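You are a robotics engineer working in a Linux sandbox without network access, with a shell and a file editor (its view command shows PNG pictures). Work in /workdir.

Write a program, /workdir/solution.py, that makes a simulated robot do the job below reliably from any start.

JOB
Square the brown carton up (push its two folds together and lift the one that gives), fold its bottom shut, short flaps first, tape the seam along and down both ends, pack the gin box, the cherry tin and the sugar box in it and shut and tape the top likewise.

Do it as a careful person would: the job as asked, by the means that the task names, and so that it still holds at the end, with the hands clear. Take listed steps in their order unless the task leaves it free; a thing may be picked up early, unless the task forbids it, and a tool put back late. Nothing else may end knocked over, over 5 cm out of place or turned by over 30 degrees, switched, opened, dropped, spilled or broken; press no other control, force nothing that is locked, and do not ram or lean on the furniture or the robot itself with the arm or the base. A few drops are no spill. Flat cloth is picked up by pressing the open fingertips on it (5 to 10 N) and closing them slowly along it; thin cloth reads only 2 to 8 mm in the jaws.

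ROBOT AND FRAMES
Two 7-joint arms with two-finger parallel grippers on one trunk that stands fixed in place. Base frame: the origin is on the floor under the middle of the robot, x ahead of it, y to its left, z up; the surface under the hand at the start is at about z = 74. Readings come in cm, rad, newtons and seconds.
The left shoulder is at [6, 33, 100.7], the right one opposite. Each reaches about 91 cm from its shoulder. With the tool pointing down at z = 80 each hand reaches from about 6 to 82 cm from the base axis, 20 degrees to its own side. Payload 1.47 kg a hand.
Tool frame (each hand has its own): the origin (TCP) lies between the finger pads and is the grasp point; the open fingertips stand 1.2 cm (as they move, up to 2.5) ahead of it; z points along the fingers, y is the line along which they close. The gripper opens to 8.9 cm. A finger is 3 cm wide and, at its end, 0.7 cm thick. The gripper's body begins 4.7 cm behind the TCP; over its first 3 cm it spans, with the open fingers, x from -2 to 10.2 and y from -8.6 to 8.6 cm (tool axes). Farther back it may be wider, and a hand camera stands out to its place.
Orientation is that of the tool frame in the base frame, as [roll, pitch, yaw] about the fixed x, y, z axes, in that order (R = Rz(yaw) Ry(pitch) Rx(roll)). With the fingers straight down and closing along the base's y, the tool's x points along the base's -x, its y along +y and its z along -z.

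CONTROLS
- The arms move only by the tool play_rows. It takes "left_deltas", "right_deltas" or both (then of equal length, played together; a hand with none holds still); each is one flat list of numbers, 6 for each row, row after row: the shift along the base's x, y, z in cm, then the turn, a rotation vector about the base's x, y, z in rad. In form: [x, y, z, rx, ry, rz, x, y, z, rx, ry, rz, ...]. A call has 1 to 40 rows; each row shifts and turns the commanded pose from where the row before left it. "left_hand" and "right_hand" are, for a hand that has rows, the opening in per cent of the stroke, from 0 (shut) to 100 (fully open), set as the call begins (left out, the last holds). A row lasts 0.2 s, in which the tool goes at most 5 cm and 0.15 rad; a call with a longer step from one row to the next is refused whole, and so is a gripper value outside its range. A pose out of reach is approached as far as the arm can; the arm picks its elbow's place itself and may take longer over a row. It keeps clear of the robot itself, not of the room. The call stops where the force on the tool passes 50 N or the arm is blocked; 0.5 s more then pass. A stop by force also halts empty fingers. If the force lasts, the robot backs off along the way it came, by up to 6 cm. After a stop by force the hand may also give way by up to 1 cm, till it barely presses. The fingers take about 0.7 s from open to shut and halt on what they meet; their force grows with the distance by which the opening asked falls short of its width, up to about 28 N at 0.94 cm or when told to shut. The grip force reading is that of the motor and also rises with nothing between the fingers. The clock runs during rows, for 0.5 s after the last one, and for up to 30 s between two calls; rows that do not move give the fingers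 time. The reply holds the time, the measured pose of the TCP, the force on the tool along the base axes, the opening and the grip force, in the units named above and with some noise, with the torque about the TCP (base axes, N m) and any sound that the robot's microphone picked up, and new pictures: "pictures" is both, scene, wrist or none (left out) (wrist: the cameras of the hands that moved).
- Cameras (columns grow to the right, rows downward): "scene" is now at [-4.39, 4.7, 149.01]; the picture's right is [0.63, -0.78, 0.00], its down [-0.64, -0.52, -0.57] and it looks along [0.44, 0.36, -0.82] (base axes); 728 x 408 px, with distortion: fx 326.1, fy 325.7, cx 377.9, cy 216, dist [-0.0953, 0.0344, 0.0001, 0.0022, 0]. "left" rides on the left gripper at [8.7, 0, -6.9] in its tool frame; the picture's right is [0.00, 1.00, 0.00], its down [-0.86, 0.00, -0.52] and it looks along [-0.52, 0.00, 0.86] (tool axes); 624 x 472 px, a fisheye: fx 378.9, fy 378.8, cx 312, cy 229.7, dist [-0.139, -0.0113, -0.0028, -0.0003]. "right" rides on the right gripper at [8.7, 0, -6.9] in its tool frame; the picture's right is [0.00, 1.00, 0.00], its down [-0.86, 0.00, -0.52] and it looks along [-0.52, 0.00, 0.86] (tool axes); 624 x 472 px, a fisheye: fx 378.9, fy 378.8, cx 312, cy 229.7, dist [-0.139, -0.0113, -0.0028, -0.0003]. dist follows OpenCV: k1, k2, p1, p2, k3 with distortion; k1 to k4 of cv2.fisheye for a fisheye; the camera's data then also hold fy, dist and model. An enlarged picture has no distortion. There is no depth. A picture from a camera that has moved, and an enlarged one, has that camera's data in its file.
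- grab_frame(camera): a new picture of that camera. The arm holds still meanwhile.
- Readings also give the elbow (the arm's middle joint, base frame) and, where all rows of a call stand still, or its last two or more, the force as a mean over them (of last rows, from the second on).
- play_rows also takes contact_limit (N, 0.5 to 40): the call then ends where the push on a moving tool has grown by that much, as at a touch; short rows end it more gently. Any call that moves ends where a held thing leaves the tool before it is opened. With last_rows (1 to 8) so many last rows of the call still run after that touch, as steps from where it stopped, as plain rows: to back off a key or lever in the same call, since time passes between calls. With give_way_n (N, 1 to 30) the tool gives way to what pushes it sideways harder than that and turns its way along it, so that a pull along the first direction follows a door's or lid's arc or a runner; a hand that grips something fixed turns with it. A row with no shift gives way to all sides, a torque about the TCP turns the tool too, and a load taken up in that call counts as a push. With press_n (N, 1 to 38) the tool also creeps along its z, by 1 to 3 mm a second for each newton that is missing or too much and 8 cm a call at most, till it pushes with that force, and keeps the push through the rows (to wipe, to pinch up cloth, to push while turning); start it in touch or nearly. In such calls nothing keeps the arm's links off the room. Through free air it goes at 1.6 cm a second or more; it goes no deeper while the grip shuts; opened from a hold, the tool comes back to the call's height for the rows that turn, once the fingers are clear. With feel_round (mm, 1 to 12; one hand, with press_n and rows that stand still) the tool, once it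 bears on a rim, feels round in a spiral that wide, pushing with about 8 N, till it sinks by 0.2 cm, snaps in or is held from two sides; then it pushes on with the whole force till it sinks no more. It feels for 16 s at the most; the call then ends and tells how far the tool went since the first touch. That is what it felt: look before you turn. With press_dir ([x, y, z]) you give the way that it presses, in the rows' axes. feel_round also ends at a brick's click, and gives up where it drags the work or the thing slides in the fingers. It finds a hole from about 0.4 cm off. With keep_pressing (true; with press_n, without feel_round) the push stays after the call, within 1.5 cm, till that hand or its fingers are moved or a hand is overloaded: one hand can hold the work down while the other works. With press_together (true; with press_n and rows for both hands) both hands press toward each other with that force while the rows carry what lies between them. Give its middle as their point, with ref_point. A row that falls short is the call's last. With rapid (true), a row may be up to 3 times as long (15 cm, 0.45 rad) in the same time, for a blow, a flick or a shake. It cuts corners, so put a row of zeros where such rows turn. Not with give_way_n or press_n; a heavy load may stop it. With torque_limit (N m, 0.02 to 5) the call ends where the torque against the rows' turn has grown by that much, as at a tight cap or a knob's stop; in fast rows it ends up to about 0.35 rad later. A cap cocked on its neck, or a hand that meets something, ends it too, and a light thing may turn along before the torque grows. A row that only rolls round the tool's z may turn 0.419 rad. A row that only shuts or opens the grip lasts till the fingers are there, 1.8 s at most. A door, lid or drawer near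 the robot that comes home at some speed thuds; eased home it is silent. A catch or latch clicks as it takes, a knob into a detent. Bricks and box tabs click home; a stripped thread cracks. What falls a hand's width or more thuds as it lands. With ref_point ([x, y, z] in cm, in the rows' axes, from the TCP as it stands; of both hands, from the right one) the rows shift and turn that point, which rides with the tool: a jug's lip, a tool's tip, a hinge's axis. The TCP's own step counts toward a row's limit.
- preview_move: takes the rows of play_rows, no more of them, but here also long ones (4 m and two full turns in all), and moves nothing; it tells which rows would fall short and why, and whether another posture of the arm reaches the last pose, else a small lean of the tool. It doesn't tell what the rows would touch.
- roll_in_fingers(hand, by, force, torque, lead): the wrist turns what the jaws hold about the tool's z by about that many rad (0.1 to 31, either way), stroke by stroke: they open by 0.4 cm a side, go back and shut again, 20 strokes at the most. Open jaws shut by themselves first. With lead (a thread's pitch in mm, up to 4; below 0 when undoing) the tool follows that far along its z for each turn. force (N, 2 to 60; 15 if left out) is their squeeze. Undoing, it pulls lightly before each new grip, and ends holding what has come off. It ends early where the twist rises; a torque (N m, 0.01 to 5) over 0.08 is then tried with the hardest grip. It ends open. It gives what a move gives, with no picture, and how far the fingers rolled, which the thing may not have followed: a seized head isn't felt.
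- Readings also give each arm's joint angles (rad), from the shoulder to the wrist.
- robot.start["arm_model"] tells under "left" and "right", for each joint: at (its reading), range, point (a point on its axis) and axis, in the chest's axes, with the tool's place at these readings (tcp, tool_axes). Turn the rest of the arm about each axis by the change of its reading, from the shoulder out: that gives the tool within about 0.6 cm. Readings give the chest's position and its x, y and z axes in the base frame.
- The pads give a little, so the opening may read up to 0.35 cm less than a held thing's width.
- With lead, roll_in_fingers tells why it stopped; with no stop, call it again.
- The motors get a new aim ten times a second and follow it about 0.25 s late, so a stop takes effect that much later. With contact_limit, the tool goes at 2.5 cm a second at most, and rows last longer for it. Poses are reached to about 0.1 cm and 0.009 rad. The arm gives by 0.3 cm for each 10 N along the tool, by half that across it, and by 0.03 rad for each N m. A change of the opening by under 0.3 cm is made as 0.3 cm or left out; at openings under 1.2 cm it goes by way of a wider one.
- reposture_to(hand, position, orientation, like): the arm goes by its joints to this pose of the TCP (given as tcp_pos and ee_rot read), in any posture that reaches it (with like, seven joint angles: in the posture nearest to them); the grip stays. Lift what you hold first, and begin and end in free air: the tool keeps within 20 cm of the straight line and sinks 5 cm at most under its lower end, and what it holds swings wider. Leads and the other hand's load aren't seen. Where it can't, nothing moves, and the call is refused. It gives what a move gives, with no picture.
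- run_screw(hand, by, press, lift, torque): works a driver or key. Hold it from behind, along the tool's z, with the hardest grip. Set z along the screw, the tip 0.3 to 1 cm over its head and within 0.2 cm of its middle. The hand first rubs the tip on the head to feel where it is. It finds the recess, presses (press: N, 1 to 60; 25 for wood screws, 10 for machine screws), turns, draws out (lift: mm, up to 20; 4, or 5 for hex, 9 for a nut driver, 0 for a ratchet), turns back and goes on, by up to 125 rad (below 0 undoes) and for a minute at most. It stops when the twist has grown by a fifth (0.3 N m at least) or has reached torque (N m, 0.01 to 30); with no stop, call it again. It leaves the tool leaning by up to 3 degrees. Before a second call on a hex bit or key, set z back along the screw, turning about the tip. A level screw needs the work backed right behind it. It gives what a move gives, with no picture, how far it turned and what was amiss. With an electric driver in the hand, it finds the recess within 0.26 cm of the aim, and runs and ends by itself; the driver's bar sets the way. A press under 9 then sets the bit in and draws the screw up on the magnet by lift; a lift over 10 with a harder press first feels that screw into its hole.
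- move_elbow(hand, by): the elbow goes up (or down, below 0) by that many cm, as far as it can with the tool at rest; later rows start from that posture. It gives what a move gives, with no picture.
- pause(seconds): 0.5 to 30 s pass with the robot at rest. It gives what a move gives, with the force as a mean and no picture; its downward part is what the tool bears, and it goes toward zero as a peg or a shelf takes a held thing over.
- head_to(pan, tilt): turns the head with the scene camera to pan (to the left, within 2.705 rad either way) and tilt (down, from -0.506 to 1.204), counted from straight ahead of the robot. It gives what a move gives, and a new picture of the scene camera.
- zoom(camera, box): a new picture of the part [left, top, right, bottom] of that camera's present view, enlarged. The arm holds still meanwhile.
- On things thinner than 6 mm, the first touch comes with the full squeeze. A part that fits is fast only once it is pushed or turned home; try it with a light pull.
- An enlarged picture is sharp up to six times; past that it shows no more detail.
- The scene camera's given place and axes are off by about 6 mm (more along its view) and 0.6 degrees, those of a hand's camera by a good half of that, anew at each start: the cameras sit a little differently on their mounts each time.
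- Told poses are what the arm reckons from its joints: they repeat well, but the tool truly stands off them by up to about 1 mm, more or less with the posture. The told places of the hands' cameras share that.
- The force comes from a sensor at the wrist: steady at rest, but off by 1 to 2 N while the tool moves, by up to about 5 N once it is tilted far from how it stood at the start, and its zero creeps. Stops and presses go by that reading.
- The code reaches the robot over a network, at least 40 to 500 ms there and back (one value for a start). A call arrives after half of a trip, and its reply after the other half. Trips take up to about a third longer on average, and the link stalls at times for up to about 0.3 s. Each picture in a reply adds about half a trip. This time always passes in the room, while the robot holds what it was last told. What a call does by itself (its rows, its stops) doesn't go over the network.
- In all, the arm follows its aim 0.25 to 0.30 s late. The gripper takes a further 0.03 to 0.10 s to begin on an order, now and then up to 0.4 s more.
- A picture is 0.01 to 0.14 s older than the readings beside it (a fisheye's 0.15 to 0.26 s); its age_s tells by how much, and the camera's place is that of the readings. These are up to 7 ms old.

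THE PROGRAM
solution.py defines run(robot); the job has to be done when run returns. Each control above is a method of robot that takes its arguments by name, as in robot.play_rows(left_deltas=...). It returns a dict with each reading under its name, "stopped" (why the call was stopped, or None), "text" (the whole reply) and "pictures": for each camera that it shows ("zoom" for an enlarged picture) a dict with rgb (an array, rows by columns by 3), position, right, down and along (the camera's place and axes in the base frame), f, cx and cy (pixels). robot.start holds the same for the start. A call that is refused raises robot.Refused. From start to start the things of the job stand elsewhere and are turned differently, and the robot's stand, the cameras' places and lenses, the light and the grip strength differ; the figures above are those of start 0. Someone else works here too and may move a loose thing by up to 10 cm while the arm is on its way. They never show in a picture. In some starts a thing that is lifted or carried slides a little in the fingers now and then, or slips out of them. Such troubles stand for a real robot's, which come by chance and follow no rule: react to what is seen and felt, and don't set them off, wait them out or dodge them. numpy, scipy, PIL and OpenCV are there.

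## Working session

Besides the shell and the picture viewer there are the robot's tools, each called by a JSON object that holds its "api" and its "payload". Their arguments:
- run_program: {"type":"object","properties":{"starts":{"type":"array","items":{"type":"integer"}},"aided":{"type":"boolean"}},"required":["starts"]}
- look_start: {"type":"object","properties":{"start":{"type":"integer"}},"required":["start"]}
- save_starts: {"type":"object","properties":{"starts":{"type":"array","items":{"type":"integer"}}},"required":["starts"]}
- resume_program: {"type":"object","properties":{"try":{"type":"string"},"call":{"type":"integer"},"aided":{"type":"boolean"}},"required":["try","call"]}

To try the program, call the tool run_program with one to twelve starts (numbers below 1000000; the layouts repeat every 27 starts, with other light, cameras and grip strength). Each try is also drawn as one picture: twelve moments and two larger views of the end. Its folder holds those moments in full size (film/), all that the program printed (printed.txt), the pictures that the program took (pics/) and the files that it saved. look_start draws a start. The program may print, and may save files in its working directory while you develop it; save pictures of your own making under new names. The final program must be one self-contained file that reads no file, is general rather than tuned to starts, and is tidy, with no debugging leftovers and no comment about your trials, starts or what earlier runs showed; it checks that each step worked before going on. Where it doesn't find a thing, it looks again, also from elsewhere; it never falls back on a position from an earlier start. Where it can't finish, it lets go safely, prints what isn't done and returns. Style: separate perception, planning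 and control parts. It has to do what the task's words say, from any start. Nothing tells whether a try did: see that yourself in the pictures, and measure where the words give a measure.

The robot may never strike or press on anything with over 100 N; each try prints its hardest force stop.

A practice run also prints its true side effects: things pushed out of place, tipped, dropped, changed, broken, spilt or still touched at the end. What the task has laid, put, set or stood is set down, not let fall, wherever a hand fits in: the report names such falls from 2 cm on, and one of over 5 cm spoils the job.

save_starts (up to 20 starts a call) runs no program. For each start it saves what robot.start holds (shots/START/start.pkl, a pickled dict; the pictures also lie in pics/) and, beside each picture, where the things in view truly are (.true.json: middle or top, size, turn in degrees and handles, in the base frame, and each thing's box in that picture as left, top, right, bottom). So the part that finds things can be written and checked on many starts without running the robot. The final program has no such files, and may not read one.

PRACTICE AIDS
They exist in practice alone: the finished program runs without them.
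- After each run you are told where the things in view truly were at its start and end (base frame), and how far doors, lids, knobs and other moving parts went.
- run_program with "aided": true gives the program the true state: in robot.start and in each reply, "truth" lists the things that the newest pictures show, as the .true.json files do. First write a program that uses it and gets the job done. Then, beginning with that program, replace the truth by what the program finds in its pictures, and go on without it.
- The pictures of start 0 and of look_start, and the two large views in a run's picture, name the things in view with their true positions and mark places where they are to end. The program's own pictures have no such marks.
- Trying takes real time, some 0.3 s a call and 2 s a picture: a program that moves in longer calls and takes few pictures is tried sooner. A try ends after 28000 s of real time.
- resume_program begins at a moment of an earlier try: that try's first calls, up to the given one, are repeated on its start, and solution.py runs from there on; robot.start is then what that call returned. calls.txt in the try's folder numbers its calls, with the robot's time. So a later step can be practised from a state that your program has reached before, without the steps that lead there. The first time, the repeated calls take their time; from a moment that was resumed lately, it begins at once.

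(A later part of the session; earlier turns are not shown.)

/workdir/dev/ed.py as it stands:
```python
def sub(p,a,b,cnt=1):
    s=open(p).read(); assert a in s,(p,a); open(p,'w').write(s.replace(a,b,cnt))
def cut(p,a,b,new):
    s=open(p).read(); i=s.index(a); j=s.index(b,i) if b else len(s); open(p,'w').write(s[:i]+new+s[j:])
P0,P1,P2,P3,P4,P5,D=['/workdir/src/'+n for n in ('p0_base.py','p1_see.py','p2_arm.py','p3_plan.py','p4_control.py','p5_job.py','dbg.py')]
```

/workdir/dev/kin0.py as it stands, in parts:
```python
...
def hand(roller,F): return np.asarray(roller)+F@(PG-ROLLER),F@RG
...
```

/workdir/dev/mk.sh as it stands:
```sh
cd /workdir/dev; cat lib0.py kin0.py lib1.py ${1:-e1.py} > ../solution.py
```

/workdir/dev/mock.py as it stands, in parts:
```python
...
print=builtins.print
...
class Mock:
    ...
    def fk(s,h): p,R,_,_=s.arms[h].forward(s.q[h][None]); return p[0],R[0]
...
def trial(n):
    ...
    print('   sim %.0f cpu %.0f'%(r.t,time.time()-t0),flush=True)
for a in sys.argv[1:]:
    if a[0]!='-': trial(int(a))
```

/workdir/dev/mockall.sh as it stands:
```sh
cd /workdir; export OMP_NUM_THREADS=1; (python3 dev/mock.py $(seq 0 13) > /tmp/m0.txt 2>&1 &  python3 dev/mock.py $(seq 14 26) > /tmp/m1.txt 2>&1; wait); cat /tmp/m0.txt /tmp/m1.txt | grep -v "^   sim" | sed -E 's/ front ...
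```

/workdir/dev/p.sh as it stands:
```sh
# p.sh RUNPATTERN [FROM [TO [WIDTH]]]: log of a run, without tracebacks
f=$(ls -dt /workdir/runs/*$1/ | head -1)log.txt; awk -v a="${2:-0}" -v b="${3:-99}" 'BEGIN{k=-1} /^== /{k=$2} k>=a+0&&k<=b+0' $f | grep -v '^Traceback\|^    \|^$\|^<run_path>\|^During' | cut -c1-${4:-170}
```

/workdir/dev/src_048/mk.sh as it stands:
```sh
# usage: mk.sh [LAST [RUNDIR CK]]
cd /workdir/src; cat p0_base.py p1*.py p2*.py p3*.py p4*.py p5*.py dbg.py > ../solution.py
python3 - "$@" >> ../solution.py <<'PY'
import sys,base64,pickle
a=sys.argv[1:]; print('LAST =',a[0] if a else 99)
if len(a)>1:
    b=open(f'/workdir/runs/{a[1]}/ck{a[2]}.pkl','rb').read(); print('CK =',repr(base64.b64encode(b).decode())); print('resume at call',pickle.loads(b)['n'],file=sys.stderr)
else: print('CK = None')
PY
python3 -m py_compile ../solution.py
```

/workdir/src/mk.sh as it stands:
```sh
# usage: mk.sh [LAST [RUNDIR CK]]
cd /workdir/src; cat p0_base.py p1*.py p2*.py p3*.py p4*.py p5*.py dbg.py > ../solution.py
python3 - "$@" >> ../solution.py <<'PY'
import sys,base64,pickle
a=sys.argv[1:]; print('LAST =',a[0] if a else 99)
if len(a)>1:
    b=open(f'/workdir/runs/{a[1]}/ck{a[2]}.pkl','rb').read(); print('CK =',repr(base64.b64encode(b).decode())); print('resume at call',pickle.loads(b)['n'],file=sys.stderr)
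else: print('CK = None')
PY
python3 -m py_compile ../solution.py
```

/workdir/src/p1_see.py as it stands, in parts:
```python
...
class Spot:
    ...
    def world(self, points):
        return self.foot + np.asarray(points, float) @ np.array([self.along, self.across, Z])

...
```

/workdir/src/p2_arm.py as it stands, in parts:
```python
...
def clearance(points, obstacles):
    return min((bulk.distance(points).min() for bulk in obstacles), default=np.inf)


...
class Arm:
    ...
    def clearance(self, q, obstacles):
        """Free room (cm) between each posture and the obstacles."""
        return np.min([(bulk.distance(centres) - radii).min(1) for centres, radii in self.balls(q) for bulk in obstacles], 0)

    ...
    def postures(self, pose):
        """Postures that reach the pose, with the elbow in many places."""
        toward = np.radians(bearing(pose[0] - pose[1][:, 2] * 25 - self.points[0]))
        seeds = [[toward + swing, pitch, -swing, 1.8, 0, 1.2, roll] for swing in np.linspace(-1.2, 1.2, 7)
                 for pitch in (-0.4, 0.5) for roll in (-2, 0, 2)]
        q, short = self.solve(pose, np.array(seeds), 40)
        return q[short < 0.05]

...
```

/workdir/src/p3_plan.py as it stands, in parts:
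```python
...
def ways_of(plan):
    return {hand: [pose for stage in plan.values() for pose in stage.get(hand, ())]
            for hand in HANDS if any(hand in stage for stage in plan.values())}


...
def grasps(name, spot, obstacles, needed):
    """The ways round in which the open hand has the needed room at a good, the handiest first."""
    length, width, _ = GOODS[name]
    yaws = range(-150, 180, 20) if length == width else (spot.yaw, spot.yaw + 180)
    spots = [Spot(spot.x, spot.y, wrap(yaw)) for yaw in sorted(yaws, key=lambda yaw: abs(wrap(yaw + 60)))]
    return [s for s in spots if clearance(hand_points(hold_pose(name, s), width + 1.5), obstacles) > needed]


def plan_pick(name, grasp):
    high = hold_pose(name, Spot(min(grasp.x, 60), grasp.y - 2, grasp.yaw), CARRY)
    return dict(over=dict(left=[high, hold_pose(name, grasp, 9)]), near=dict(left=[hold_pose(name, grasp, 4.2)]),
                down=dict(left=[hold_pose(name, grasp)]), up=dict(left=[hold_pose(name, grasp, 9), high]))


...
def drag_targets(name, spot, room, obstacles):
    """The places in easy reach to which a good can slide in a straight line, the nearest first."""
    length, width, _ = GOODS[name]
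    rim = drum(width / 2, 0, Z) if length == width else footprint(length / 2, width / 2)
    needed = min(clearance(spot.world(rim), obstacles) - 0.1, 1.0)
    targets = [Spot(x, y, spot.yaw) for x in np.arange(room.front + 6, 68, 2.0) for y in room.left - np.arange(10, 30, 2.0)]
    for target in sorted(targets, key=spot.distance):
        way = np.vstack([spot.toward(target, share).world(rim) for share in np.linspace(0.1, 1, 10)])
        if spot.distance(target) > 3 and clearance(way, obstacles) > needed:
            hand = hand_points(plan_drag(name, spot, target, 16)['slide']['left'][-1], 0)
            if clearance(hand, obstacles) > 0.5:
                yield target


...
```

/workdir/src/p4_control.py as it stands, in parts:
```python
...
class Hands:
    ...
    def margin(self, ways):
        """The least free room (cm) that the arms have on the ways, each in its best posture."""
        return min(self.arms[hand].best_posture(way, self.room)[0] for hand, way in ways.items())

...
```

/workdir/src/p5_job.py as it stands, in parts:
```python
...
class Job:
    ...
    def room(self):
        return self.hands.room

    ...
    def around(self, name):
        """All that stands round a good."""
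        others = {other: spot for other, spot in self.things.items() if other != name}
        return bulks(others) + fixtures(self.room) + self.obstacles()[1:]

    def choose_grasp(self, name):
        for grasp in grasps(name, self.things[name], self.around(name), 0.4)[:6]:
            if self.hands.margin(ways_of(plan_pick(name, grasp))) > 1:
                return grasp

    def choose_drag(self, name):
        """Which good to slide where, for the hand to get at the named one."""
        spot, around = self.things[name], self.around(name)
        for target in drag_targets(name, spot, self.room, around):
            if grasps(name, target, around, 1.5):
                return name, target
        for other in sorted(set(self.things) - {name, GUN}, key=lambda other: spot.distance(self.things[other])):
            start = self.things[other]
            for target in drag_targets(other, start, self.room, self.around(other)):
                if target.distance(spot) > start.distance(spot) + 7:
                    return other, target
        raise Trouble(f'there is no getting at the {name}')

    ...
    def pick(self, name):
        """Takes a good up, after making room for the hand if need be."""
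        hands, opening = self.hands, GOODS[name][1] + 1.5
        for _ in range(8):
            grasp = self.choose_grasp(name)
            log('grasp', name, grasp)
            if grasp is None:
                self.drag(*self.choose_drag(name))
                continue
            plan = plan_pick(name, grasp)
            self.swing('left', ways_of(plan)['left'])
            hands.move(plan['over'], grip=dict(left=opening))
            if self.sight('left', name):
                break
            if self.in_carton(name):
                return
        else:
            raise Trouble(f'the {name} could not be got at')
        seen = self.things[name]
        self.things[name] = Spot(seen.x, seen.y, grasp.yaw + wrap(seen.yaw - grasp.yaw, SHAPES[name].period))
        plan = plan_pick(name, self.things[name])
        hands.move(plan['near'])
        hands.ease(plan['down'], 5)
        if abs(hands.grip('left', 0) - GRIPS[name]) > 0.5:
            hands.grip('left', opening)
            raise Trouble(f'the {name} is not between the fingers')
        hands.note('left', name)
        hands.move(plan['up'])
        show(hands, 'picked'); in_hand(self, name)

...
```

```bash
cd /workdir; cat > /tmp/e.py <<'E'
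exec(open('/workdir/dev/ed.py').read())
sub(P3,"np.arange(room.front + 6, 68, 2.0) for y in room.left - np.arange(10, 30, 2.0)]","np.arange(room.front + 6, 75, 2.0) for y in room.left - np.arange(10, 30, 2.0)]")
sub(P3,"needed = min(clearance(spot.world(rim), obstacles) - 0.1, 1.0)","needed = min(clearance(spot.world(rim), obstacles) - 0.1, 0.8)")
sub(P5,'''    def choose_grasp(self, name):
        for grasp in grasps(name, self.things[name], self.around(name), 0.4)[:6]:
            if self.hands.margin(ways_of(plan_pick(name, grasp))) > 1:
                return grasp
''','''    def choose_grasp(self, name, spot, needed):
        """A way to take a good up at the spot that leaves the hand and the arm the needed room, if there is one."""
        for grasp in grasps(name, spot, self.around(name), needed)[:6]:
            if self.hands.margin(ways_of(plan_pick(name, grasp))) > 0.6 + needed:
                return grasp
''')
sub(P5,'''        spot, around = self.things[name], self.around(name)
        for target in drag_targets(name, spot, self.room, around):
            if grasps(name, target, around, 1.5):
''','''        spot = self.things[name]
        for target in drag_targets(name, spot, self.room, self.around(name)):
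            if self.choose_grasp(name, target, 1.5):
''')
sub(P5,"grasp = self.choose_grasp(name)","grasp = self.choose_grasp(name, self.things[name], 0.4)")
E
python3 /tmp/e.py; sh src/mk.sh; time sh dev/mockall.sh
```

```text
0: [drag gin box (54.7 52.9 -89.8) (54.5 47.2 -89.8)]
1: [drag gin box (70.5 44.6 -51.4) (68.0 42.8 -51.4)]
2: [gun swings] [drag gin box (70.3 40.3 -8.4) (70.0 36.8 -8.4)]
3:
4: [gun swings]
5: [2 stand_up (47.8 1.8 0.0) jump=0.5] [18 tape (50.2 5.9 0.9) jump=0.4]
6: [2 stand_up (46.0 -0.8 0.0) jump=0.4] [gun swings] [8 tip_on_end (48.0 3.2 0.0) jump=0.5] [9 tip_upright (46.0 3.2 0.0) jump=0.4] [gun swings]
7: [gun swings] [drag gin box (80.1 38.6 39.5) (73.8 30.5 39.5)] [gun swings]
8: [drag gin box (81.2 40.4 13.6) (74.2 37.0 13.6)] [10 pack gin box (58.2 5.0 0.0) l=-0.0 mast6/repo]
9: [gun swings]
10: [drag sugar box (81.4 43.2 -79.9) (74.2 43.0 -79.9)]
11: [3 fold_short_flaps (47.0 6.8 0.0) r=0.0 lim5/play] [gun swings]
12: [18 tape (50.0 6.0 1.2) jump=0.4]
13:
14: [2 stand_up (55.8 5.2 0.0) jump=0.4] [gun swings]
15: [0 survey (64.1 9.1 -18.9) l=-2.3 mast2/repo] [drag sugar box (59.0 45.4 -2.4) (58.8 41.8 -2.4)]
16: [gun swings]
17: [drag gin box (72.3 42.9 -74.7) (72.5 38.8 -74.7)]
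18: [drag gin box (59.2 53.7 1.9) (58.5 48.5 1.9)] [10 pack gin box (45.4 16.5 0.0) l=-1.0 win17/play fix=-0.4] [gun swings]
19: [9 tip_upright (53.5 3.0 0.0) r=0.0 lim5/play] [10 pack gin box (53.5 3.0 0.0) l=-3.5 mast2/repo fix=-1.3]
20:
21:
22: [gun swings] [drag cherry tin (69.2 30.0 4.1) (62.2 27.2 4.1)] [drag gin box (81.8 39.7 -31.0) (74.2 37.2 -31.0)]
23: [drag gin box (66.4 45.0 1.0) (65.8 41.8 1.0)]
24: [2 stand_up (46.0 6.8 0.0) jump=0.5] [18 tape (50.0 6.0 1.2) jump=0.4]
25: [drag cherry tin (70.3 36.7 3.5) (67.2 29.0 3.5)] [drag gin box (82.1 43.3 23.0) (73.2 41.0 23.0)]
26: [drag gin box (70.7 44.9 46.5) (73.2 42.5 46.5)]
real	3m14.180s
user	6m11.786s
sys	0m0.294s
```

```bash
cd /workdir; cat > /tmp/m19.py <<'E'
src=open('/workdir/dev/mock.py').read().replace("for a in sys.argv[1:]:\n    if a[0]!='-': trial(int(a))","")
exec(src)
o=Mock.reposture_to
def rp(s,hand,position,orientation,like):
    q0=s.q[hand].copy(); p0=s.fk(hand)[0]; old=dict(s.m); s.m={}
    r=o(s,hand,position,orientation,like)
    if s.m.get(hand[0],9)<0.5 or s.m.get('fix',9)<1: print('   REPO',hand,p0.round(0),np.round(position,0),q0.round(1),np.round(like,1),{k:round(v,1) for k,v in s.m.items()})
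    s.m={k:min(old.get(k,99),s.m.get(k,99)) for k in {*old,*s.m}}
    return r
Mock.reposture_to=rp
S.swung=lambda h,m,q,n: print('   swing',h,round(m,1),n) if m<1 else None
for a in sys.argv[1:]: trial(int(a))
E
OMP_NUM_THREADS=1 python3 /tmp/m19.py 19 15
```

```text
start 19 front 44 left 45 back 85
   REPO right [ 52. -13. 103.] [ 51. -12. 107.] [ 0.2  0.8 -0.1  0.8 -2.6 -1.7 -1.3] [ 0.9 -0.4 -0.5  2.5 -0.2  0.2  2. ] {'r': 0.0, 'arms': 13.6, 'things': 20.6, 'fix': 35.4}
   9 tip_upright (53.5 3.0 0.0) r=0.0 lim5/repo
   swing left -2.5 1
   REPO left [55. 19. 87.] [ 23.  32. 116.] [-2.7 -1.   2.4  1.1  0.9  2.1  1.5] [-1.3 -1.2  0.4  2.1  0.4  2.1 -1.2] {'l': -3.5, 'arms': 28.1, 'things': 6.1, 'fix': 6.3}
   REPO left [ 23.  32. 116.] [ 59.  24. 101.] [-1.3 -1.2  0.4  2.1  0.4  2.1 -1.2] [ 0.   0.2  0.1  1.7 -0.   1.3  0.1] {'l': -3.5, 'arms': 23.3, 'things': 21.3, 'fix': -1.3, 'carton': 9.5}
   10 pack gin box (53.5 3.0 0.0) l=-3.5 win1/repo fix=-1.3 
   sim 686 cpu 16
start 15 front 49 left 52 back 88
   REPO left [ 29.  36. 107.] [ 23.  32. 116.] [-1.1 -1.1  0.5  2.4  0.4  1.7  2.4] [-0.1 -0.9  0.   2.2  0.   1.9 -0.3] {'l': -2.3, 'arms': 23.5, 'things': 99, 'fix': 0.7}
   0 survey (64.1 9.1 -18.9) l=-2.3 win1/repo
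   drag sugar box (59.0 45.4 -2.4) (58.8 41.8 -2.4)
   sim 695 cpu 16
```

```bash
cd /workdir; cat > /tmp/e.py <<'E'
exec(open('/workdir/dev/ed.py').read())
sub(P2,"        return q[short < 0.05]","        return q[(short < 0.05) & (np.abs(q[:, 2]) < 1.9)]")
sub(P2,'"""Postures that reach the pose, with the elbow in many places."""','"""Postures that reach the pose, with the elbow in many places but the shoulder not turned over."""')
E
python3 /tmp/e.py; sh src/mk.sh; OMP_NUM_THREADS=1 python3 /tmp/m19.py 19 8 11
```

```text
start 19 front 44 left 45 back 85
   REPO right [ 52. -13. 103.] [ 51. -12. 107.] [ 0.2  0.8 -0.1  0.8 -2.6 -1.7 -1.3] [ 0.9 -0.4 -0.5  2.5 -0.2  0.2  2. ] {'r': 0.0, 'arms': 13.6, 'things': 20.6, 'fix': 35.4}
   9 tip_upright (53.5 3.0 0.0) r=0.0 lim5/repo
   swing left -2.5 1
   REPO left [55. 19. 87.] [ 23.  32. 116.] [-2.7 -1.   2.4  1.1  0.9  2.1  1.5] [-1.3 -1.2  0.4  2.1  0.4  2.1 -1.2] {'l': -3.5, 'arms': 28.1, 'things': 6.1, 'fix': 6.3}
   REPO left [ 23.  32. 116.] [ 59.  24. 101.] [-1.3 -1.2  0.4  2.1  0.4  2.1 -1.2] [ 0.   0.2  0.1  1.7 -0.   1.3  0.1] {'l': -3.5, 'arms': 23.3, 'things': 21.3, 'fix': -1.3, 'carton': 9.5}
   10 pack gin box (53.5 3.0 0.0) fix=-1.3  l=-3.5 win1/repo
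   sim 686 cpu 15
start 8 front 48 left 47 back 98
   swing left -0.1 1
   REPO left [ 53.  21. 102.] [ 23.  32. 116.] [-2.5 -0.6  2.2  1.3  0.8  2.   1.5] [ 0.1 -0.9  0.   2.2  0.   1.9 -0.2] {'l': -0.0, 'arms': 28.9, 'things': 20.6, 'fix': 8.3}
   drag gin box (81.2 40.4 13.6) (74.2 37.0 13.6)
   10 pack gin box (58.2 5.0 0.0) l=-0.0 win1/repo
   sim 698 cpu 16
start 11 front 38 left 53 back 83
   REPO left [ 36.  40. 108.] [ 23.  32. 116.] [-0.6 -0.6  0.3  2.2  0.2  1.5  2.7] [ 0.  -0.9  0.   2.2  0.   1.9 -0.2] {'l': 0.3, 'arms': 17.0, 'things': 99, 'fix': -0.1}
   REPO right [ 48. -13. 103.] [ 47. -10. 109.] [ 0.2  0.7  0.   1.  -2.7 -1.7 -1.3] [-1.1 -0.4  1.3  1.8  0.6  1.5  1.7] {'r': 0.0, 'arms': 20.3, 'things': 20.9, 'fix': 38.3}
   3 fold_short_flaps (47.0 6.8 0.0) r=0.0 lim5/repo
   gun swings
   sim 689 cpu 14
```

```bash
cd /workdir; cat > /tmp/e.py <<'E'
exec(open('/workdir/dev/ed.py').read())
sub(P2,"        return q[(short < 0.05) & (np.abs(q[:, 2]) < 1.9)]","        return q[short < 0.05]")
sub(P2,'"""Postures that reach the pose, with the elbow in many places but the shoulder not turned over."""','"""Postures that reach the pose, with the elbow in many places."""')
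E
python3 /tmp/e.py; sh src/mk.sh
```

```text
(no output)
```

{"api": "run_program", "payload": {"starts": [19,1,8,22], "aided": true}}

```text
start 19: the program ran to its end; ended at 961 s after 608 calls; force stops 0; side effects: none; picture: runs/052_start19/film.png
truly, at the start (base frame, cm): gin box middle [75.1, 27.7, 75.7], turned -3.0 degrees; brown carton inside top [60.2, 11.0, 82.3], turned -90.0 degrees; cherry tin middle [63.5, 34.1, 76.0], turned 168.0 degrees; sugar box middle [50.2, 28.2, 75.7], turned 70.0 degrees; brown carton back bottom flap middle [55.7, -5.0, 75.1], turned to 0.0 degrees (shut 90.0, open 0.0); brown carton front bottom flap middle [55.6, 11.0, 74.2], turned to 0.0 degrees (shut 90.0, open 0.0); brown carton back wall middle [64.8, -4.9, 75.1], turned to 178.0 degrees (shut 90.0, open 0.0); brown carton left bottom flap middle [55.9, 15.0, 74.8], turned to 0.0 degrees (shut 90.0, open 0.0); brown carton left wall middle [64.7, 15.1, 74.8], turned to 2.0 degrees (shut 90.0, open 0.0); brown carton back top flap middle [73.9, -4.9, 75.1], turned to 0.0 degrees (shut 90.0, open 0.0); red tape gun middle [65.2, -22.7, 76.9], turned -12.0 degrees; brown carton front top flap middle [73.8, 11.1, 74.2], turned to 0.0 degrees (shut 90.0, open 0.0); brown carton left top flap middle [73.4, 15.1, 74.8], turned to 0.0 degrees (shut 90.0, open 0.0)
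truly, at the end (base frame, cm): brown carton middle [54.8, 11.2, 79.2], turned -3.0 degrees; gin box middle [53.7, 2.2, 76.4], turned 129.0 degrees; brown carton inside top [54.3, 3.0, 74.8], turned -3.0 degrees; cherry tin middle [46.7, 1.4, 76.7], turned -90.0 degrees; sugar box middle [61.2, 5.2, 76.5], turned 43.0 degrees
truly, parts that move: brown carton back bottom flap turns from 90 (shut) to 0 (open) degrees: 0 at the start, 0 to 90.3 on the way, 90 at the end; brown carton front bottom flap turns from 90 (shut) to 0 (open) degrees: 0 at the start, 0 to 90.3 on the way, 90 at the end; brown carton back wall turns from 90 (shut) to 0 (open) degrees: 178 at the start, 45 to 178 on the way, 91.1 at the end; brown carton left bottom flap turns from 90 (shut) to 0 (open) degrees: 0 at the start, 0 to 150.3 on the way, 89.7 at the end; brown carton left wall turns from 90 (shut) to 0 (open) degrees: 2 at the start, 2 to 135 on the way, 88.9 at the end; brown carton back top flap turns from 90 (shut) to 0 (open) degrees: 0 at the start, 0 to 90.3 on the way, 90.2 at the end; brown carton front top flap turns from 90 (shut) to 0 (open) degrees: 0 at the start, -1 to 90.3 on the way, 90.3 at the end; brown carton left top flap turns from 90 (shut) to 0 (open) degrees: 0 at the start, 0 to 121.9 on the way, 90 at the end
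Beginning a step anew: there was nothing to press on.
SOUND 198 heard: thud
Beginning a step anew: a move did not get to its end: stopped in row 5 (right hand): the held thing left the tool; the commanded pose is now the measured one.
Beginning a step anew: a move did not get to its end: stopped in row 6 (left hand): the held thing left the tool; the commanded pose is now the measured one.
Beginning a step anew: there was nothing to press on.
END after 20 park call 608 real 1449

start 1: the program ran to its end; ended at 908 s after 431 calls; force stops 0; side effects: none; picture: runs/052_start1/film.png
truly, at the start (base frame, cm): gin box middle [70.4, 43.6, 75.7], turned -52.0 degrees; brown carton inside top [53.3, 11.3, 82.3], turned -90.0 degrees; cherry tin middle [77.1, 29.9, 76.0], turned -77.0 degrees; sugar box middle [48.4, 37.8, 75.7], turned -109.0 degrees; brown carton back wall middle [57.8, -4.7, 75.1], turned to 178.0 degrees (shut 90.0, open 0.0); brown carton back bottom flap middle [48.6, -4.7, 75.1], turned to 0.0 degrees (shut 90.0, open 0.0); brown carton back top flap middle [66.9, -4.7, 75.1], turned to 0.0 degrees (shut 90.0, open 0.0); brown carton front bottom flap middle [48.6, 11.3, 74.2], turned to 0.0 degrees (shut 90.0, open 0.0); brown carton left wall middle [57.7, 15.3, 74.8], turned to 2.0 degrees (shut 90.0, open 0.0); brown carton left bottom flap middle [49.0, 15.3, 74.8], turned to 0.0 degrees (shut 90.0, open 0.0); brown carton front top flap middle [66.9, 11.3, 74.2], turned to 0.0 degrees (shut 90.0, open 0.0); brown carton left top flap middle [66.5, 15.3, 74.8], turned to 0.0 degrees (shut 90.0, open 0.0); red tape gun middle [61.9, -24.2, 76.9], turned 0.0 degrees
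truly, at the end (base frame, cm): brown carton middle [49.7, 13.9, 79.2], turned 1.0 degrees; gin box middle [49.1, 5.0, 76.4], turned 135.0 degrees; brown carton inside top [49.8, 5.7, 74.8], turned 1.0 degrees; cherry tin middle [42.4, 3.2, 76.7], turned 70.0 degrees; sugar box middle [56.9, 8.7, 76.5], turned -133.0 degrees
truly, parts that move: brown carton back wall turns from 90 (shut) to 0 (open) degrees: 178 at the start, 45 to 178 on the way, 91.2 at the end; brown carton back bottom flap turns from 90 (shut) to 0 (open) degrees: 0 at the start, 0 to 90.3 on the way, 90 at the end; brown carton back top flap turns from 90 (shut) to 0 (open) degrees: 0 at the start, -0.1 to 90.3 on the way, 90.2 at the end; brown carton front bottom flap turns from 90 (shut) to 0 (open) degrees: 0 at the start, -0.1 to 90.3 on the way, 90 at the end; brown carton left wall turns from 90 (shut) to 0 (open) degrees: 2 at the start, 2 to 135 on the way, 88.8 at the end; brown carton left bottom flap turns from 90 (shut) to 0 (open) degrees: 0 at the start, 0 to 151.2 on the way, 89.7 at the end; brown carton front top flap turns from 90 (shut) to 0 (open) degrees: 0 at the start, 0 to 90.3 on the way, 90.3 at the end; brown carton left top flap turns from 90 (shut) to 0 (open) degrees: 0 at the start, 0 to 124 on the way, 90 at the end
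END after 20 park call 431 real 1236

start 8: the program ran to its end; ended at 928 s after 506 calls; force stops 0; side effects: none; picture: runs/052_start8/film.png
truly, at the start (base frame, cm): brown carton middle [60.0, 9.6, 74.2], turned -77.0 degrees; gin box middle [80.4, 40.0, 75.7], turned -167.0 degrees; brown carton inside top [55.7, 8.6, 82.3], turned -77.0 degrees; cherry tin middle [60.0, 41.6, 76.0], turned -78.0 degrees; sugar box middle [55.6, 29.9, 75.7], turned -20.0 degrees; brown carton back bottom flap middle [54.8, -8.1, 75.1], turned to 0.0 degrees (shut 90.0, open 0.0); brown carton back wall middle [63.7, -6.0, 75.1], turned to 178.0 degrees (shut 90.0, open 0.0); brown carton front bottom flap middle [51.1, 7.5, 74.2], turned to 0.0 degrees (shut 90.0, open 0.0); brown carton left bottom flap middle [50.6, 11.5, 74.8], turned to 0.0 degrees (shut 90.0, open 0.0); brown carton left wall middle [59.1, 13.5, 74.8], turned to 2.0 degrees (shut 90.0, open 0.0); brown carton back top flap middle [72.5, -3.9, 75.1], turned to 0.0 degrees (shut 90.0, open 0.0); red tape gun middle [67.2, -24.7, 76.9], turned -9.0 degrees; brown carton front top flap middle [68.9, 11.7, 74.2], turned to 0.0 degrees (shut 90.0, open 0.0); brown carton left top flap middle [67.6, 15.5, 74.8], turned to 0.0 degrees (shut 90.0, open 0.0)
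truly, at the end (base frame, cm): brown carton middle [59.9, 7.3, 79.2], turned -9.0 degrees; gin box middle [57.8, -1.5, 76.4], turned -55.0 degrees; brown carton inside top [58.6, -0.7, 74.8], turned -9.0 degrees; cherry tin middle [50.9, -1.7, 76.7], turned 18.0 degrees; sugar box middle [65.6, 0.7, 76.5], turned -144.0 degrees
truly, parts that move: brown carton back bottom flap turns from 90 (shut) to 0 (open) degrees: 0 at the start, 0 to 90.3 on the way, 90 at the end; brown carton back wall turns from 90 (shut) to 0 (open) degrees: 178 at the start, 45 to 178 on the way, 91 at the end; brown carton front bottom flap turns from 90 (shut) to 0 (open) degrees: 0 at the start, 0 to 90.3 on the way, 90 at the end; brown carton left bottom flap turns from 90 (shut) to 0 (open) degrees: 0 at the start, 0 to 147.7 on the way, 89.7 at the end; brown carton left wall turns from 90 (shut) to 0 (open) degrees: 2 at the start, 2 to 135 on the way, 89 at the end; brown carton back top flap turns from 90 (shut) to 0 (open) degrees: 0 at the start, 0 to 90.3 on the way, 90.2 at the end; brown carton front top flap turns from 90 (shut) to 0 (open) degrees: 0 at the start, -1.5 to 90.3 on the way, 90.2 at the end; brown carton left top flap turns from 90 (shut) to 0 (open) degrees: 0 at the start, -0.3 to 122.8 on the way, 90 at the end
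The posture was refused right [ 0.04 -0.94 -0.01  2.18 -0.01  1.9  -0.24] [-0.08  0.26  0.16  2.18 -1.9   0.21  2.05]
The posture was refused right [ 1.3  -1.17 -0.36  2.13 -0.39  2.13  0.67] [ 0.34  0.27 -0.27  2.16 -1.9   0.13  2.13]
Beginning a step anew: there was nothing to press on.
END after 20 park call 506 real 1313

start 22: the program ran to its end; ended at 956 s after 541 calls; force stops 0; side effects: kit taper is still touched; picture: runs/052_start22/film.png
truly, at the start (base frame, cm): gin box middle [81.8, 39.1, 75.7], turned 148.0 degrees; brown carton inside top [60.3, 8.8, 82.3], turned -113.0 degrees; cherry tin middle [69.3, 29.3, 76.0], turned -41.0 degrees; sugar box middle [57.8, 37.4, 75.7], turned 75.0 degrees; brown carton back bottom flap middle [49.9, -4.2, 75.1], turned to 0.0 degrees (shut 90.0, open 0.0); brown carton right bottom flap middle [48.7, -8.1, 74.5], turned to -0.0 degrees (shut 90.0, open 0.0); brown carton back wall middle [58.3, -7.7, 75.1], turned to 178.0 degrees (shut 90.0, open 0.0); brown carton front bottom flap middle [56.0, 10.5, 74.2], turned to 0.0 degrees (shut 90.0, open 0.0); brown carton left bottom flap middle [57.9, 14.1, 74.8], turned to 0.0 degrees (shut 90.0, open 0.0); brown carton back top flap middle [66.8, -11.2, 75.1], turned to 0.0 degrees (shut 90.0, open 0.0); brown carton left wall middle [66.0, 10.8, 74.8], turned to 2.0 degrees (shut 90.0, open 0.0); brown carton front top flap middle [72.9, 3.6, 74.2], turned to 0.0 degrees (shut 90.0, open 0.0); brown carton left top flap middle [74.1, 7.4, 74.8], turned to 0.0 degrees (shut 90.0, open 0.0); red tape gun middle [72.5, -25.6, 76.9], turned 15.0 degrees
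truly, at the end (base frame, cm): brown carton middle [54.4, 11.8, 79.2], turned -3.0 degrees; gin box middle [53.3, 3.2, 76.4], turned -51.0 degrees; brown carton inside top [53.9, 3.6, 74.8], turned -3.0 degrees; cherry tin middle [46.2, 1.9, 76.7], turned 61.0 degrees; sugar box middle [60.9, 5.8, 76.5], turned 42.0 degrees; red tape gun middle [65.4, -11.7, 105.8], turned 3.0 degrees; brown carton left top flap middle [46.0, 4.1, 84.1], turned to 87.8 degrees (shut 90.0, open 0.0); brown carton front top flap middle [54.2, 8.7, 87.0], turned to 48.1 degrees (shut 90.0, open 0.0); brown carton back top flap middle [53.9, -1.7, 87.1], turned to 45.7 degrees (shut 90.0, open 0.0); brown carton left wall middle [41.9, 4.3, 79.2], turned to 89.0 degrees (shut 90.0, open 0.0); brown carton back wall middle [53.7, -4.6, 79.2], turned to 91.0 degrees (shut 90.0, open 0.0); brown carton left bottom flap middle [46.0, 4.1, 74.5], turned to 89.7 degrees (shut 90.0, open 0.0); brown carton right top flap middle [62.2, 3.1, 84.1], turned to 87.7 degrees (shut 90.0, open 0.0); brown carton front bottom flap middle [54.2, 7.7, 74.2], turned to 90.0 degrees (shut 90.0, open 0.0); brown carton back bottom flap middle [54.0, -0.5, 74.2], turned to 90.0 degrees (shut 90.0, open 0.0); brown carton right wall middle [66.2, 2.9, 79.2], turned to 89.0 degrees (shut 90.0, open 0.0)
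truly, parts that move: brown carton back bottom flap turns from 90 (shut) to 0 (open) degrees: 0 at the start, 0 to 90.3 on the way, 90 at the end; brown carton right bottom flap turns from 90 (shut) to 0 (open) degrees: -0 at the start, -0 to 149.7 on the way, 89.7 at the end; brown carton back wall turns from 90 (shut) to 0 (open) degrees: 178 at the start, 45 to 178 on the way, 91 at the end; brown carton front bottom flap turns from 90 (shut) to 0 (open) degrees: 0 at the start, -0.2 to 90.3 on the way, 90 at the end; brown carton left bottom flap turns from 90 (shut) to 0 (open) degrees: 0 at the start, 0 to 151.3 on the way, 89.7 at the end; brown carton back top flap turns from 90 (shut) to 0 (open) degrees: 0 at the start, -0.3 to 86.6 on the way, 45.7 at the end; brown carton left wall turns from 90 (shut) to 0 (open) degrees: 2 at the start, 2 to 135 on the way, 89 at the end; brown carton front top flap turns from 90 (shut) to 0 (open) degrees: 0 at the start, 0 to 87.7 on the way, 48.1 at the end
Beginning a step anew: a move did not get to its end: stopped in row 9 (left hand): the arm was blocked; the commanded pose is now the measured one.
Beginning a step anew: the carton does not stay in its place.
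Beginning a step anew: the carton does not stay in its place.
Beginning a step anew: the carton does not stay in its place.
FAILED in 18 tape
END after 18 tape call 541 real 1323
```

View /workdir/runs/052_start1/film.png

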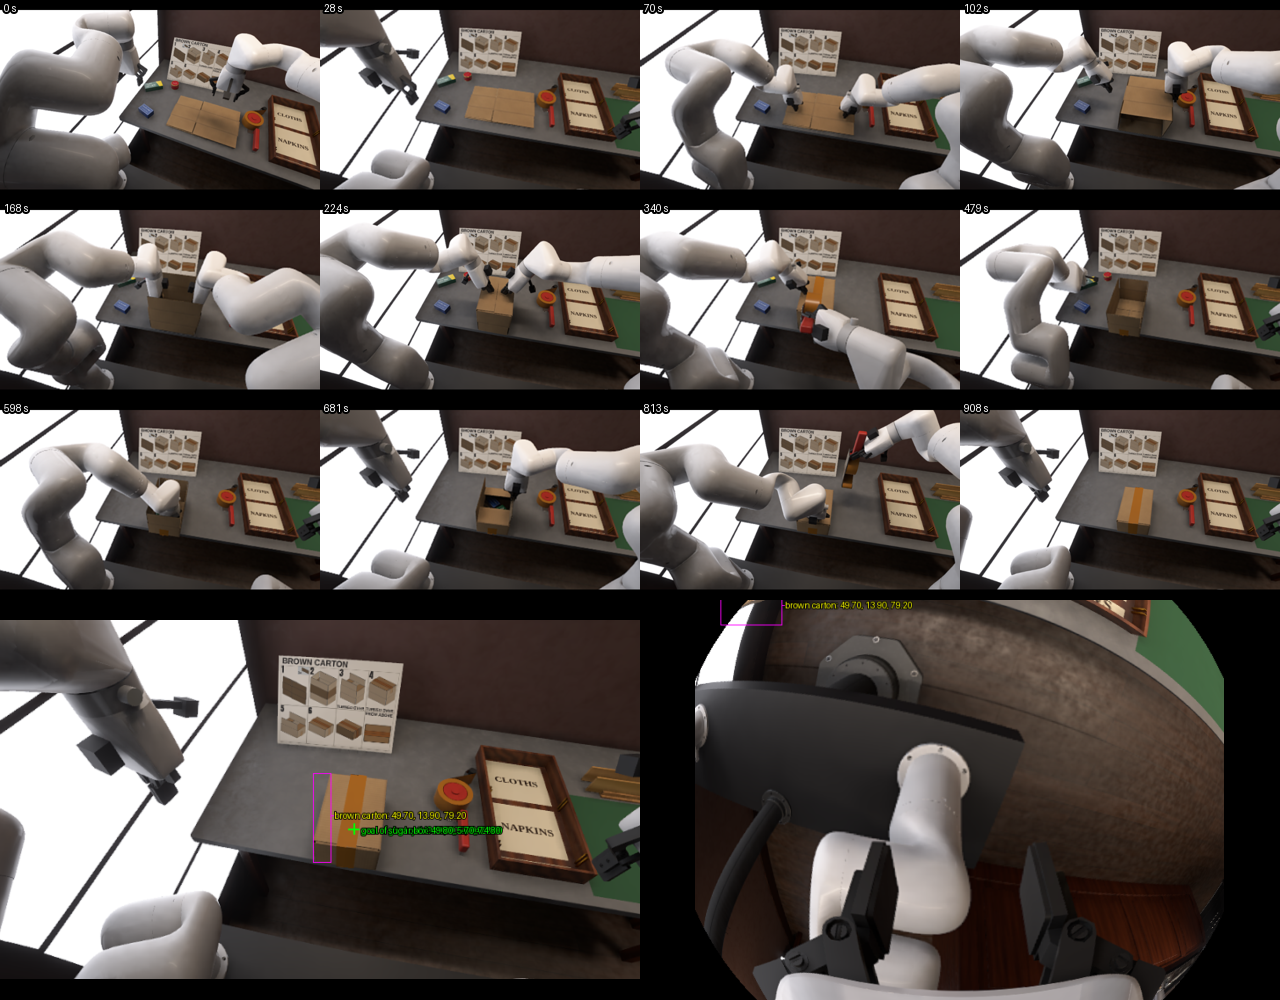

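```bash
cd /workdir; sh dev/p.sh 052_start19 0 9 200 | grep -v "^  roll" | head -150
```

```text
== 0 survey call 0 t 0.0
sightings 16
room 43.0 46.25 (87.0 -6.8 -8.0) fix [-0.33 -0.12  0.63 -0.01 -0.01 -0.  ] [ 0.03 -0.   -0.13  0.    0.   -0.  ] [-0.17  0.28  0.14 -0.   -0.    0.  ]
  gin box (75.3 27.7 -1.9) err 0.17 -0.04 1.14
  sugar box (50.2 28.1 69.6) err 0.04 -0.14 -0.36
  cherry tin (63.4 33.9 6.4) err -0.07 -0.15 0.42
carton (65.0 2.9 0.6) -> (65.0 2.9 0.6) None 
== 1 square call 23 t 35.9
flat (65.0 2.9 0.6) (55.7 2.9 0.6)
choose [6.08]
carton (65.0 2.9 0.6) -> (65.0 2.9 0.5) q0.96 h0.01 k1.00 err 0.26 -0.06 yaw 0.5
drag t 51.5 | l [60.62, 17.32, 77.31] F[2.0, 0.7, 4.1] w0.0 | r [60.97, -11.45, 77.69] F[1.5, -1.2, 4.8] w0.0
drag t 53.3 | l [58.36, 17.3, 77.32] F[2.3, 0.6, 5.3] w0.0 | r [58.69, -11.49, 77.7] F[1.8, -0.6, 4.2] w0.0
drag t 55.2 | l [56.04, 17.27, 77.3] F[2.2, 0.3, 5.3] w0.0 | r [56.35, -11.5, 77.7] F[1.8, -0.9, 4.7] w0.0
drag t 56.2 | l [53.71, 17.31, 77.3] F[2.0, 0.9, 5.7] w0.0 | r [54.09, -11.46, 77.68] F[2.1, -1.0, 5.4] w0.0
carton (55.7 2.9 0.6) -> (55.9 3.0 1.5) q0.98 h0.01 k0.99 err 0.15 0.06 yaw 0.5
flat (55.9 3.0 1.5) (55.9 3.0 1.5)
choose [6.13]
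carton (55.9 3.0 1.5) -> (55.8 3.0 1.4) q0.97 h0.00 k1.00 err 0.10 0.05 yaw 0.4
push t 68.8 | l [55.4, 24.04, 76.59] F[-3.2, 21.5, 4.7] w0.0 | r [56.63, -17.95, 76.88] F[0.2, -22.3, 3.0] w0.0
lift t 73.5 | l [55.55, 15.81, 76.37] F[-1.0, 6.3, -1.6] w0.0 | r [56.43, -13.42, 92.06] F[0.1, -5.8, 5.1] w0.0
  #  bW=96 lW=84 rW=84 | ([55.9, 1.5, 74.2], -89.0, 0)
pressed t 76.2 | l [55.55, 15.82, 76.4] F[-1.1, 6.8, -1.3] w0.0 | r [56.48, -13.34, 92.06] F[-1.9, -6.4, 13.0] w0.0
  #  bW=96 lW=84 rW=84 | ([55.9, 1.4, 74.2], -89.0, 0)
leave t 78.9 | l [55.33, 20.41, 92.46] F[-0.5, -0.4, 0.0] w0.0 | r [56.47, -13.03, 92.09] F[-0.5, -2.5, 12.0] w0.0
  #  bW=95 lW=85 rW=85 | ([55.9, 1.4, 74.2], -89.0, 0)
bend t 83.4 | l [55.32, 20.44, 92.49] F[-0.4, -0.2, 0.1] w0.0 | r [56.2, 0.4, 87.69] F[-2.0, -5.9, 15.3] w0.0
  #  bW=45 lW=135 rW=135 | ([55.9, 2.0, 74.2], -89.0, 0)
identify 0 (55.6 1.7 1.1) [0.97 0.65] [1.   0.83]
== 2 stand_up call 61 t 93.4
choose [1.28 0.53 4.14]
carton (55.6 1.7 1.1) -> (55.6 1.7 1.2) q0.96 h0.00 k1.00 err 0.07 -0.04 z82.4 yaw 0.0
clamp t 108.9 | l [54.25, 16.29, 83.35] F[-1.3, 7.6, 1.4] w5.06 | r [54.96, -12.9, 83.34] F[-0.9, -7.8, 0.2] w4.96
lower t 114.5 | l [53.12, 14.84, 88.24] F[0.1, 7.8, 1.3] w5.06 | r [53.18, -14.38, 88.26] F[-0.1, -8.0, -0.8] w4.96
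carton (52.0 0.2 0.0) -> (52.2 -0.1 1.2) q0.89 h0.00 k0.98 err 0.18 -0.28 z87.1 yaw 1.0
== 3 fold_short_flaps call 74 t 117.1
choose [4.85]
carton (52.2 -0.1 1.2) -> (52.2 -0.1 1.0) q0.89 h0.00 k1.00 err 0.18 -0.30 z87.1 yaw 0.8
bent t 137.2 | l [52.1, 8.62, 90.72] F[0.6, -2.5, 3.6] w0.0 | r [52.42, -8.68, 90.72] F[-0.4, 2.3, 3.6] w0.0
  #  bW=90 lB=150 lW=90 rB=149 rW=90 | ([43.9, -0.1, 87.1], -90.0, 90)
== 4 turn_for_taping call 85 t 144.8
choose [4.7]
choose [7.41]
carton (52.2 -0.1 -89.0) -> (52.4 -0.4 -89.6) q0.89 h0.07 k0.99 err 0.37 -0.34 z87.1 yaw 0.4
turned t 164.9 | l [23.02, 31.96, 116.02] F[0.1, 0.2, 0.3] w0.0 | r [53.89, -4.63, 100.28] F[-0.1, 0.1, -0.2] w0.35
carton (54.5 3.5 -4.2) -> (54.6 3.4 -4.9) q0.91 h0.01 k1.00 err 0.01 -0.16 z87.1 yaw -0.4
== 5 fold_long_flaps call 99 t 167.7
choose [6.06]
carton (54.6 3.4 -4.9) -> (54.5 3.4 -5.3) q0.91 h0.00 k1.00 err -0.07 -0.17 z87.1 yaw -0.8
bent t 182.4 | l [54.99, 7.23, 95.3] F[0.8, 0.8, 7.7] w0.0 | r [54.21, -0.56, 95.19] F[-0.7, 0.0, 7.0] w0.0
  #  bB=88 bW=92 fB=90 lB=90 lW=88 rB=90 rW=88 | ([53.8, -4.7, 87.1], -4.0, 90)
== 6 tape call 108 t 186.3
carton (54.5 3.4 -5.3) -> (54.6 3.3 -4.8) q0.94 h0.00 k1.00 
sight tape gun (55.9 -22.5 -11.3) (55.7 -22.6 -11.2) 0.95
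weights [-0.6 -0.2 -4.9] [-0.7  0.1 -4.8] [ 0.48  0.28 -0.5   1.33  0.91  1.42  1.54]
  slip h [ 0.02 -0.03 -0.1 ] about v -1.1 about w 0.2
choose [4.8]
carton (54.6 3.3 -4.8) -> (54.6 3.2 -5.5) q0.97 h0.21 k1.00 err 0.03 -0.16 z87.1 yaw 0.1
held t 236.0 | l [44.35, 4.0, 94.97] F[0.3, 0.9, 10.9] w4.06 | r [63.76, -11.95, 118.45] F[-0.5, 0.0, -4.8] w2.21
  #  bB=90 bW=92 fB=90 lB=90 lW=88 | ([53.8, -4.7, 87.1], -4.0, 90)
Beginning a step anew: there was nothing to press on.
  File "solution.py", line 1756, in tape
  File "solution.py", line 1233, in press
TROUBLE t 259.9 | l [53.79, 10.17, 94.68] F[-3.0, 0.9, 8.1] w0.0 | r [59.88, 3.28, 112.94] F[0.1, 0.2, 2.5] w2.21
  # TROUBLE bB=90 bW=92 fB=90 lB=90 lW=88 | ([53.8, -4.8, 87.1], -4.0, 90)
  slip h [ 0.12  0.01 -0.13] about v -0.7 about w 0.1
laid t 284.3 | l [23.02, 32.02, 116.05] F[0.4, 0.3, 0.4] w1.98 | r [59.95, -23.55, 76.86] F[-0.1, 0.0, -1.2] w2.21
carton (54.6 3.3 -4.8) -> (54.6 3.5 -4.7) q0.96 h0.00 k1.00 
sight tape gun (55.7 -22.6 -11.2) (55.8 -22.7 -10.8) 0.95
SOUND 198 heard: thud
STOP stopped in row 5 (right hand): the held thing left the tool; the commanded pose is now the measured one
at t 313.0 | l [23.03, 32.03, 116.05] F[0.4, 0.1, 0.2] w1.98 | r [57.43, -19.9, 103.16] F[0.4, 0.2, -0.1] w0.0
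Beginning a step anew: a move did not get to its end: stopped in row 5 (right hand): the held thing left the tool; the commanded pose is now the measured one.
  File "solution.py", line 1713, in carry_gun
  File "solution.py", line 1205, in move
TROUBLE t 313.0 | l [23.03, 32.03, 116.05] F[0.4, 0.1, 0.2] w1.98 | r [57.43, -19.9, 103.16] F[0.4, 0.2, -0.1] w0.0
  # TROUBLE bB=90 bW=92 fB=90 lB=90 lW=88 rB=90 rW=88 | ([53.8, -4.5, 87.1], -4.0, 90)
carton (54.6 3.5 -4.7) -> (54.6 3.5 -4.5) q0.96 h0.00 k1.00 
sight tape gun (55.8 -22.7 -10.8) (57.4 -21.2 4.7) 0.91
sight tape gun (57.4 -21.2 4.7) (57.3 -21.3 4.9) 0.94
weights [-0.6  0.1 -5. ] [-0.6  0.4 -4.5] [ 0.14  0.26 -0.05  1.33  0.79  1.35  1.58]
  slip h [ 0.07  0.04 -0.06] about v -1.3 about w 0.2
choose [4.75]
carton (54.6 3.5 -4.5) -> (54.7 3.3 -5.7) q0.97 h0.18 k1.00 err 0.13 -0.27 z87.1 yaw -0.1
held t 365.7 | l [44.34, 4.25, 95.0] F[-3.0, 0.7, 12.2] w4.06 | r [63.83, -11.65, 118.37] F[-0.5, 0.3, -4.6] w2.21
  #  bB=90 bW=92 fB=90 lB=90 lW=88 | ([53.8, -4.7, 87.1], -4.0, 90)
aside t 390.6 | l [54.09, 10.27, 94.72] F[-3.6, 0.8, 10.1] w0.0 | r [60.12, 3.25, 112.93] F[0.3, 0.4, 4.0] w2.21
  #  bB=90 bW=92 fB=90 lB=90 lW=88 | ([53.8, -4.7, 87.1], -4.0, 90)
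  slip h [ 0.01 -0.07 -0.18] about v -0.1 about w 0.8
  slip h [ 0.02  0.15 -0.26] about v 0.1 about w -0.9
carton (54.7 3.3 -5.7) -> (54.8 3.4 -4.1) q0.96 h0.00 k0.99 err 0.02 -0.07 z87.1 yaw -0.6
tape contrast [0.34 0.34 0.34 0.35 0.35 0.36 0.36 0.36 0.36 0.36 0.36 0.38]
tape contrast [0.37 0.36 0.37 0.36]
== 7 return_gun call 280 t 420.5
  slip h [ 0.12  0.08 -0.08] about v -1.4 about w -0.4
laid t 437.1 | l [23.03, 31.97, 115.97] F[0.2, 0.2, 0.3] w0.0 | r [61.67, -20.95, 76.97] F[0.8, -0.3, -1.1] w2.21
sight tape gun (57.3 -21.3 4.9) (57.6 -21.2 5.1) 0.95
== 8 tip_on_end call 294 t 440.7
choose [1.64 1.85 4.15]
carton (54.8 3.4 -4.1) -> (54.8 3.4 -4.1) q0.96 h0.00 k1.00 err 0.08 -0.06 z87.1 yaw -0.6
clamp t 454.6 | l [54.55, 14.12, 88.0] F[0.3, 7.6, 0.9] w4.99 | r [53.12, -7.04, 87.98] F[-0.9, -7.1, 0.8] w4.99
lower t 460.2 | l [53.99, 14.81, 87.64] F[-0.1, 8.3, 3.7] w5.06 | r [54.1, -6.37, 87.46] F[-0.7, -8.3, 0.7] w4.99
carton (53.0 4.2 0.0) -> (52.4 4.0 -1.1) q0.93 h0.00 k0.99 err -0.57 -0.37 z86.3 yaw -1.1
== 9 tip_upright call 305 t 463.3
choose [2.22 1.04 2.38 0.22 3.14]
carton (52.4 4.0 -1.1) -> (52.6 3.9 -1.5) q0.93 h0.00 k1.00 err -0.39 -0.47 z86.3 yaw -1.5
clamp t 481.3 | l [51.98, 14.59, 87.52] F[-0.6, 9.1, 1.9] w4.99 | r [51.55, -6.66, 87.43] F[-2.2, -8.2, 1.2] w4.99
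lower t 486.9 | l [54.13, 15.02, 80.34] F[-0.2, 11.1, 1.8] w5.06 | r [54.35, -6.19, 80.42] F[0.3, -8.4, 3.5] w5.12
carton (53.0 4.2 0.0) -> (52.6 4.3 -0.4) q0.94 h0.00 k0.99 err -0.44 -0.04 z79.2 yaw 0.8
```

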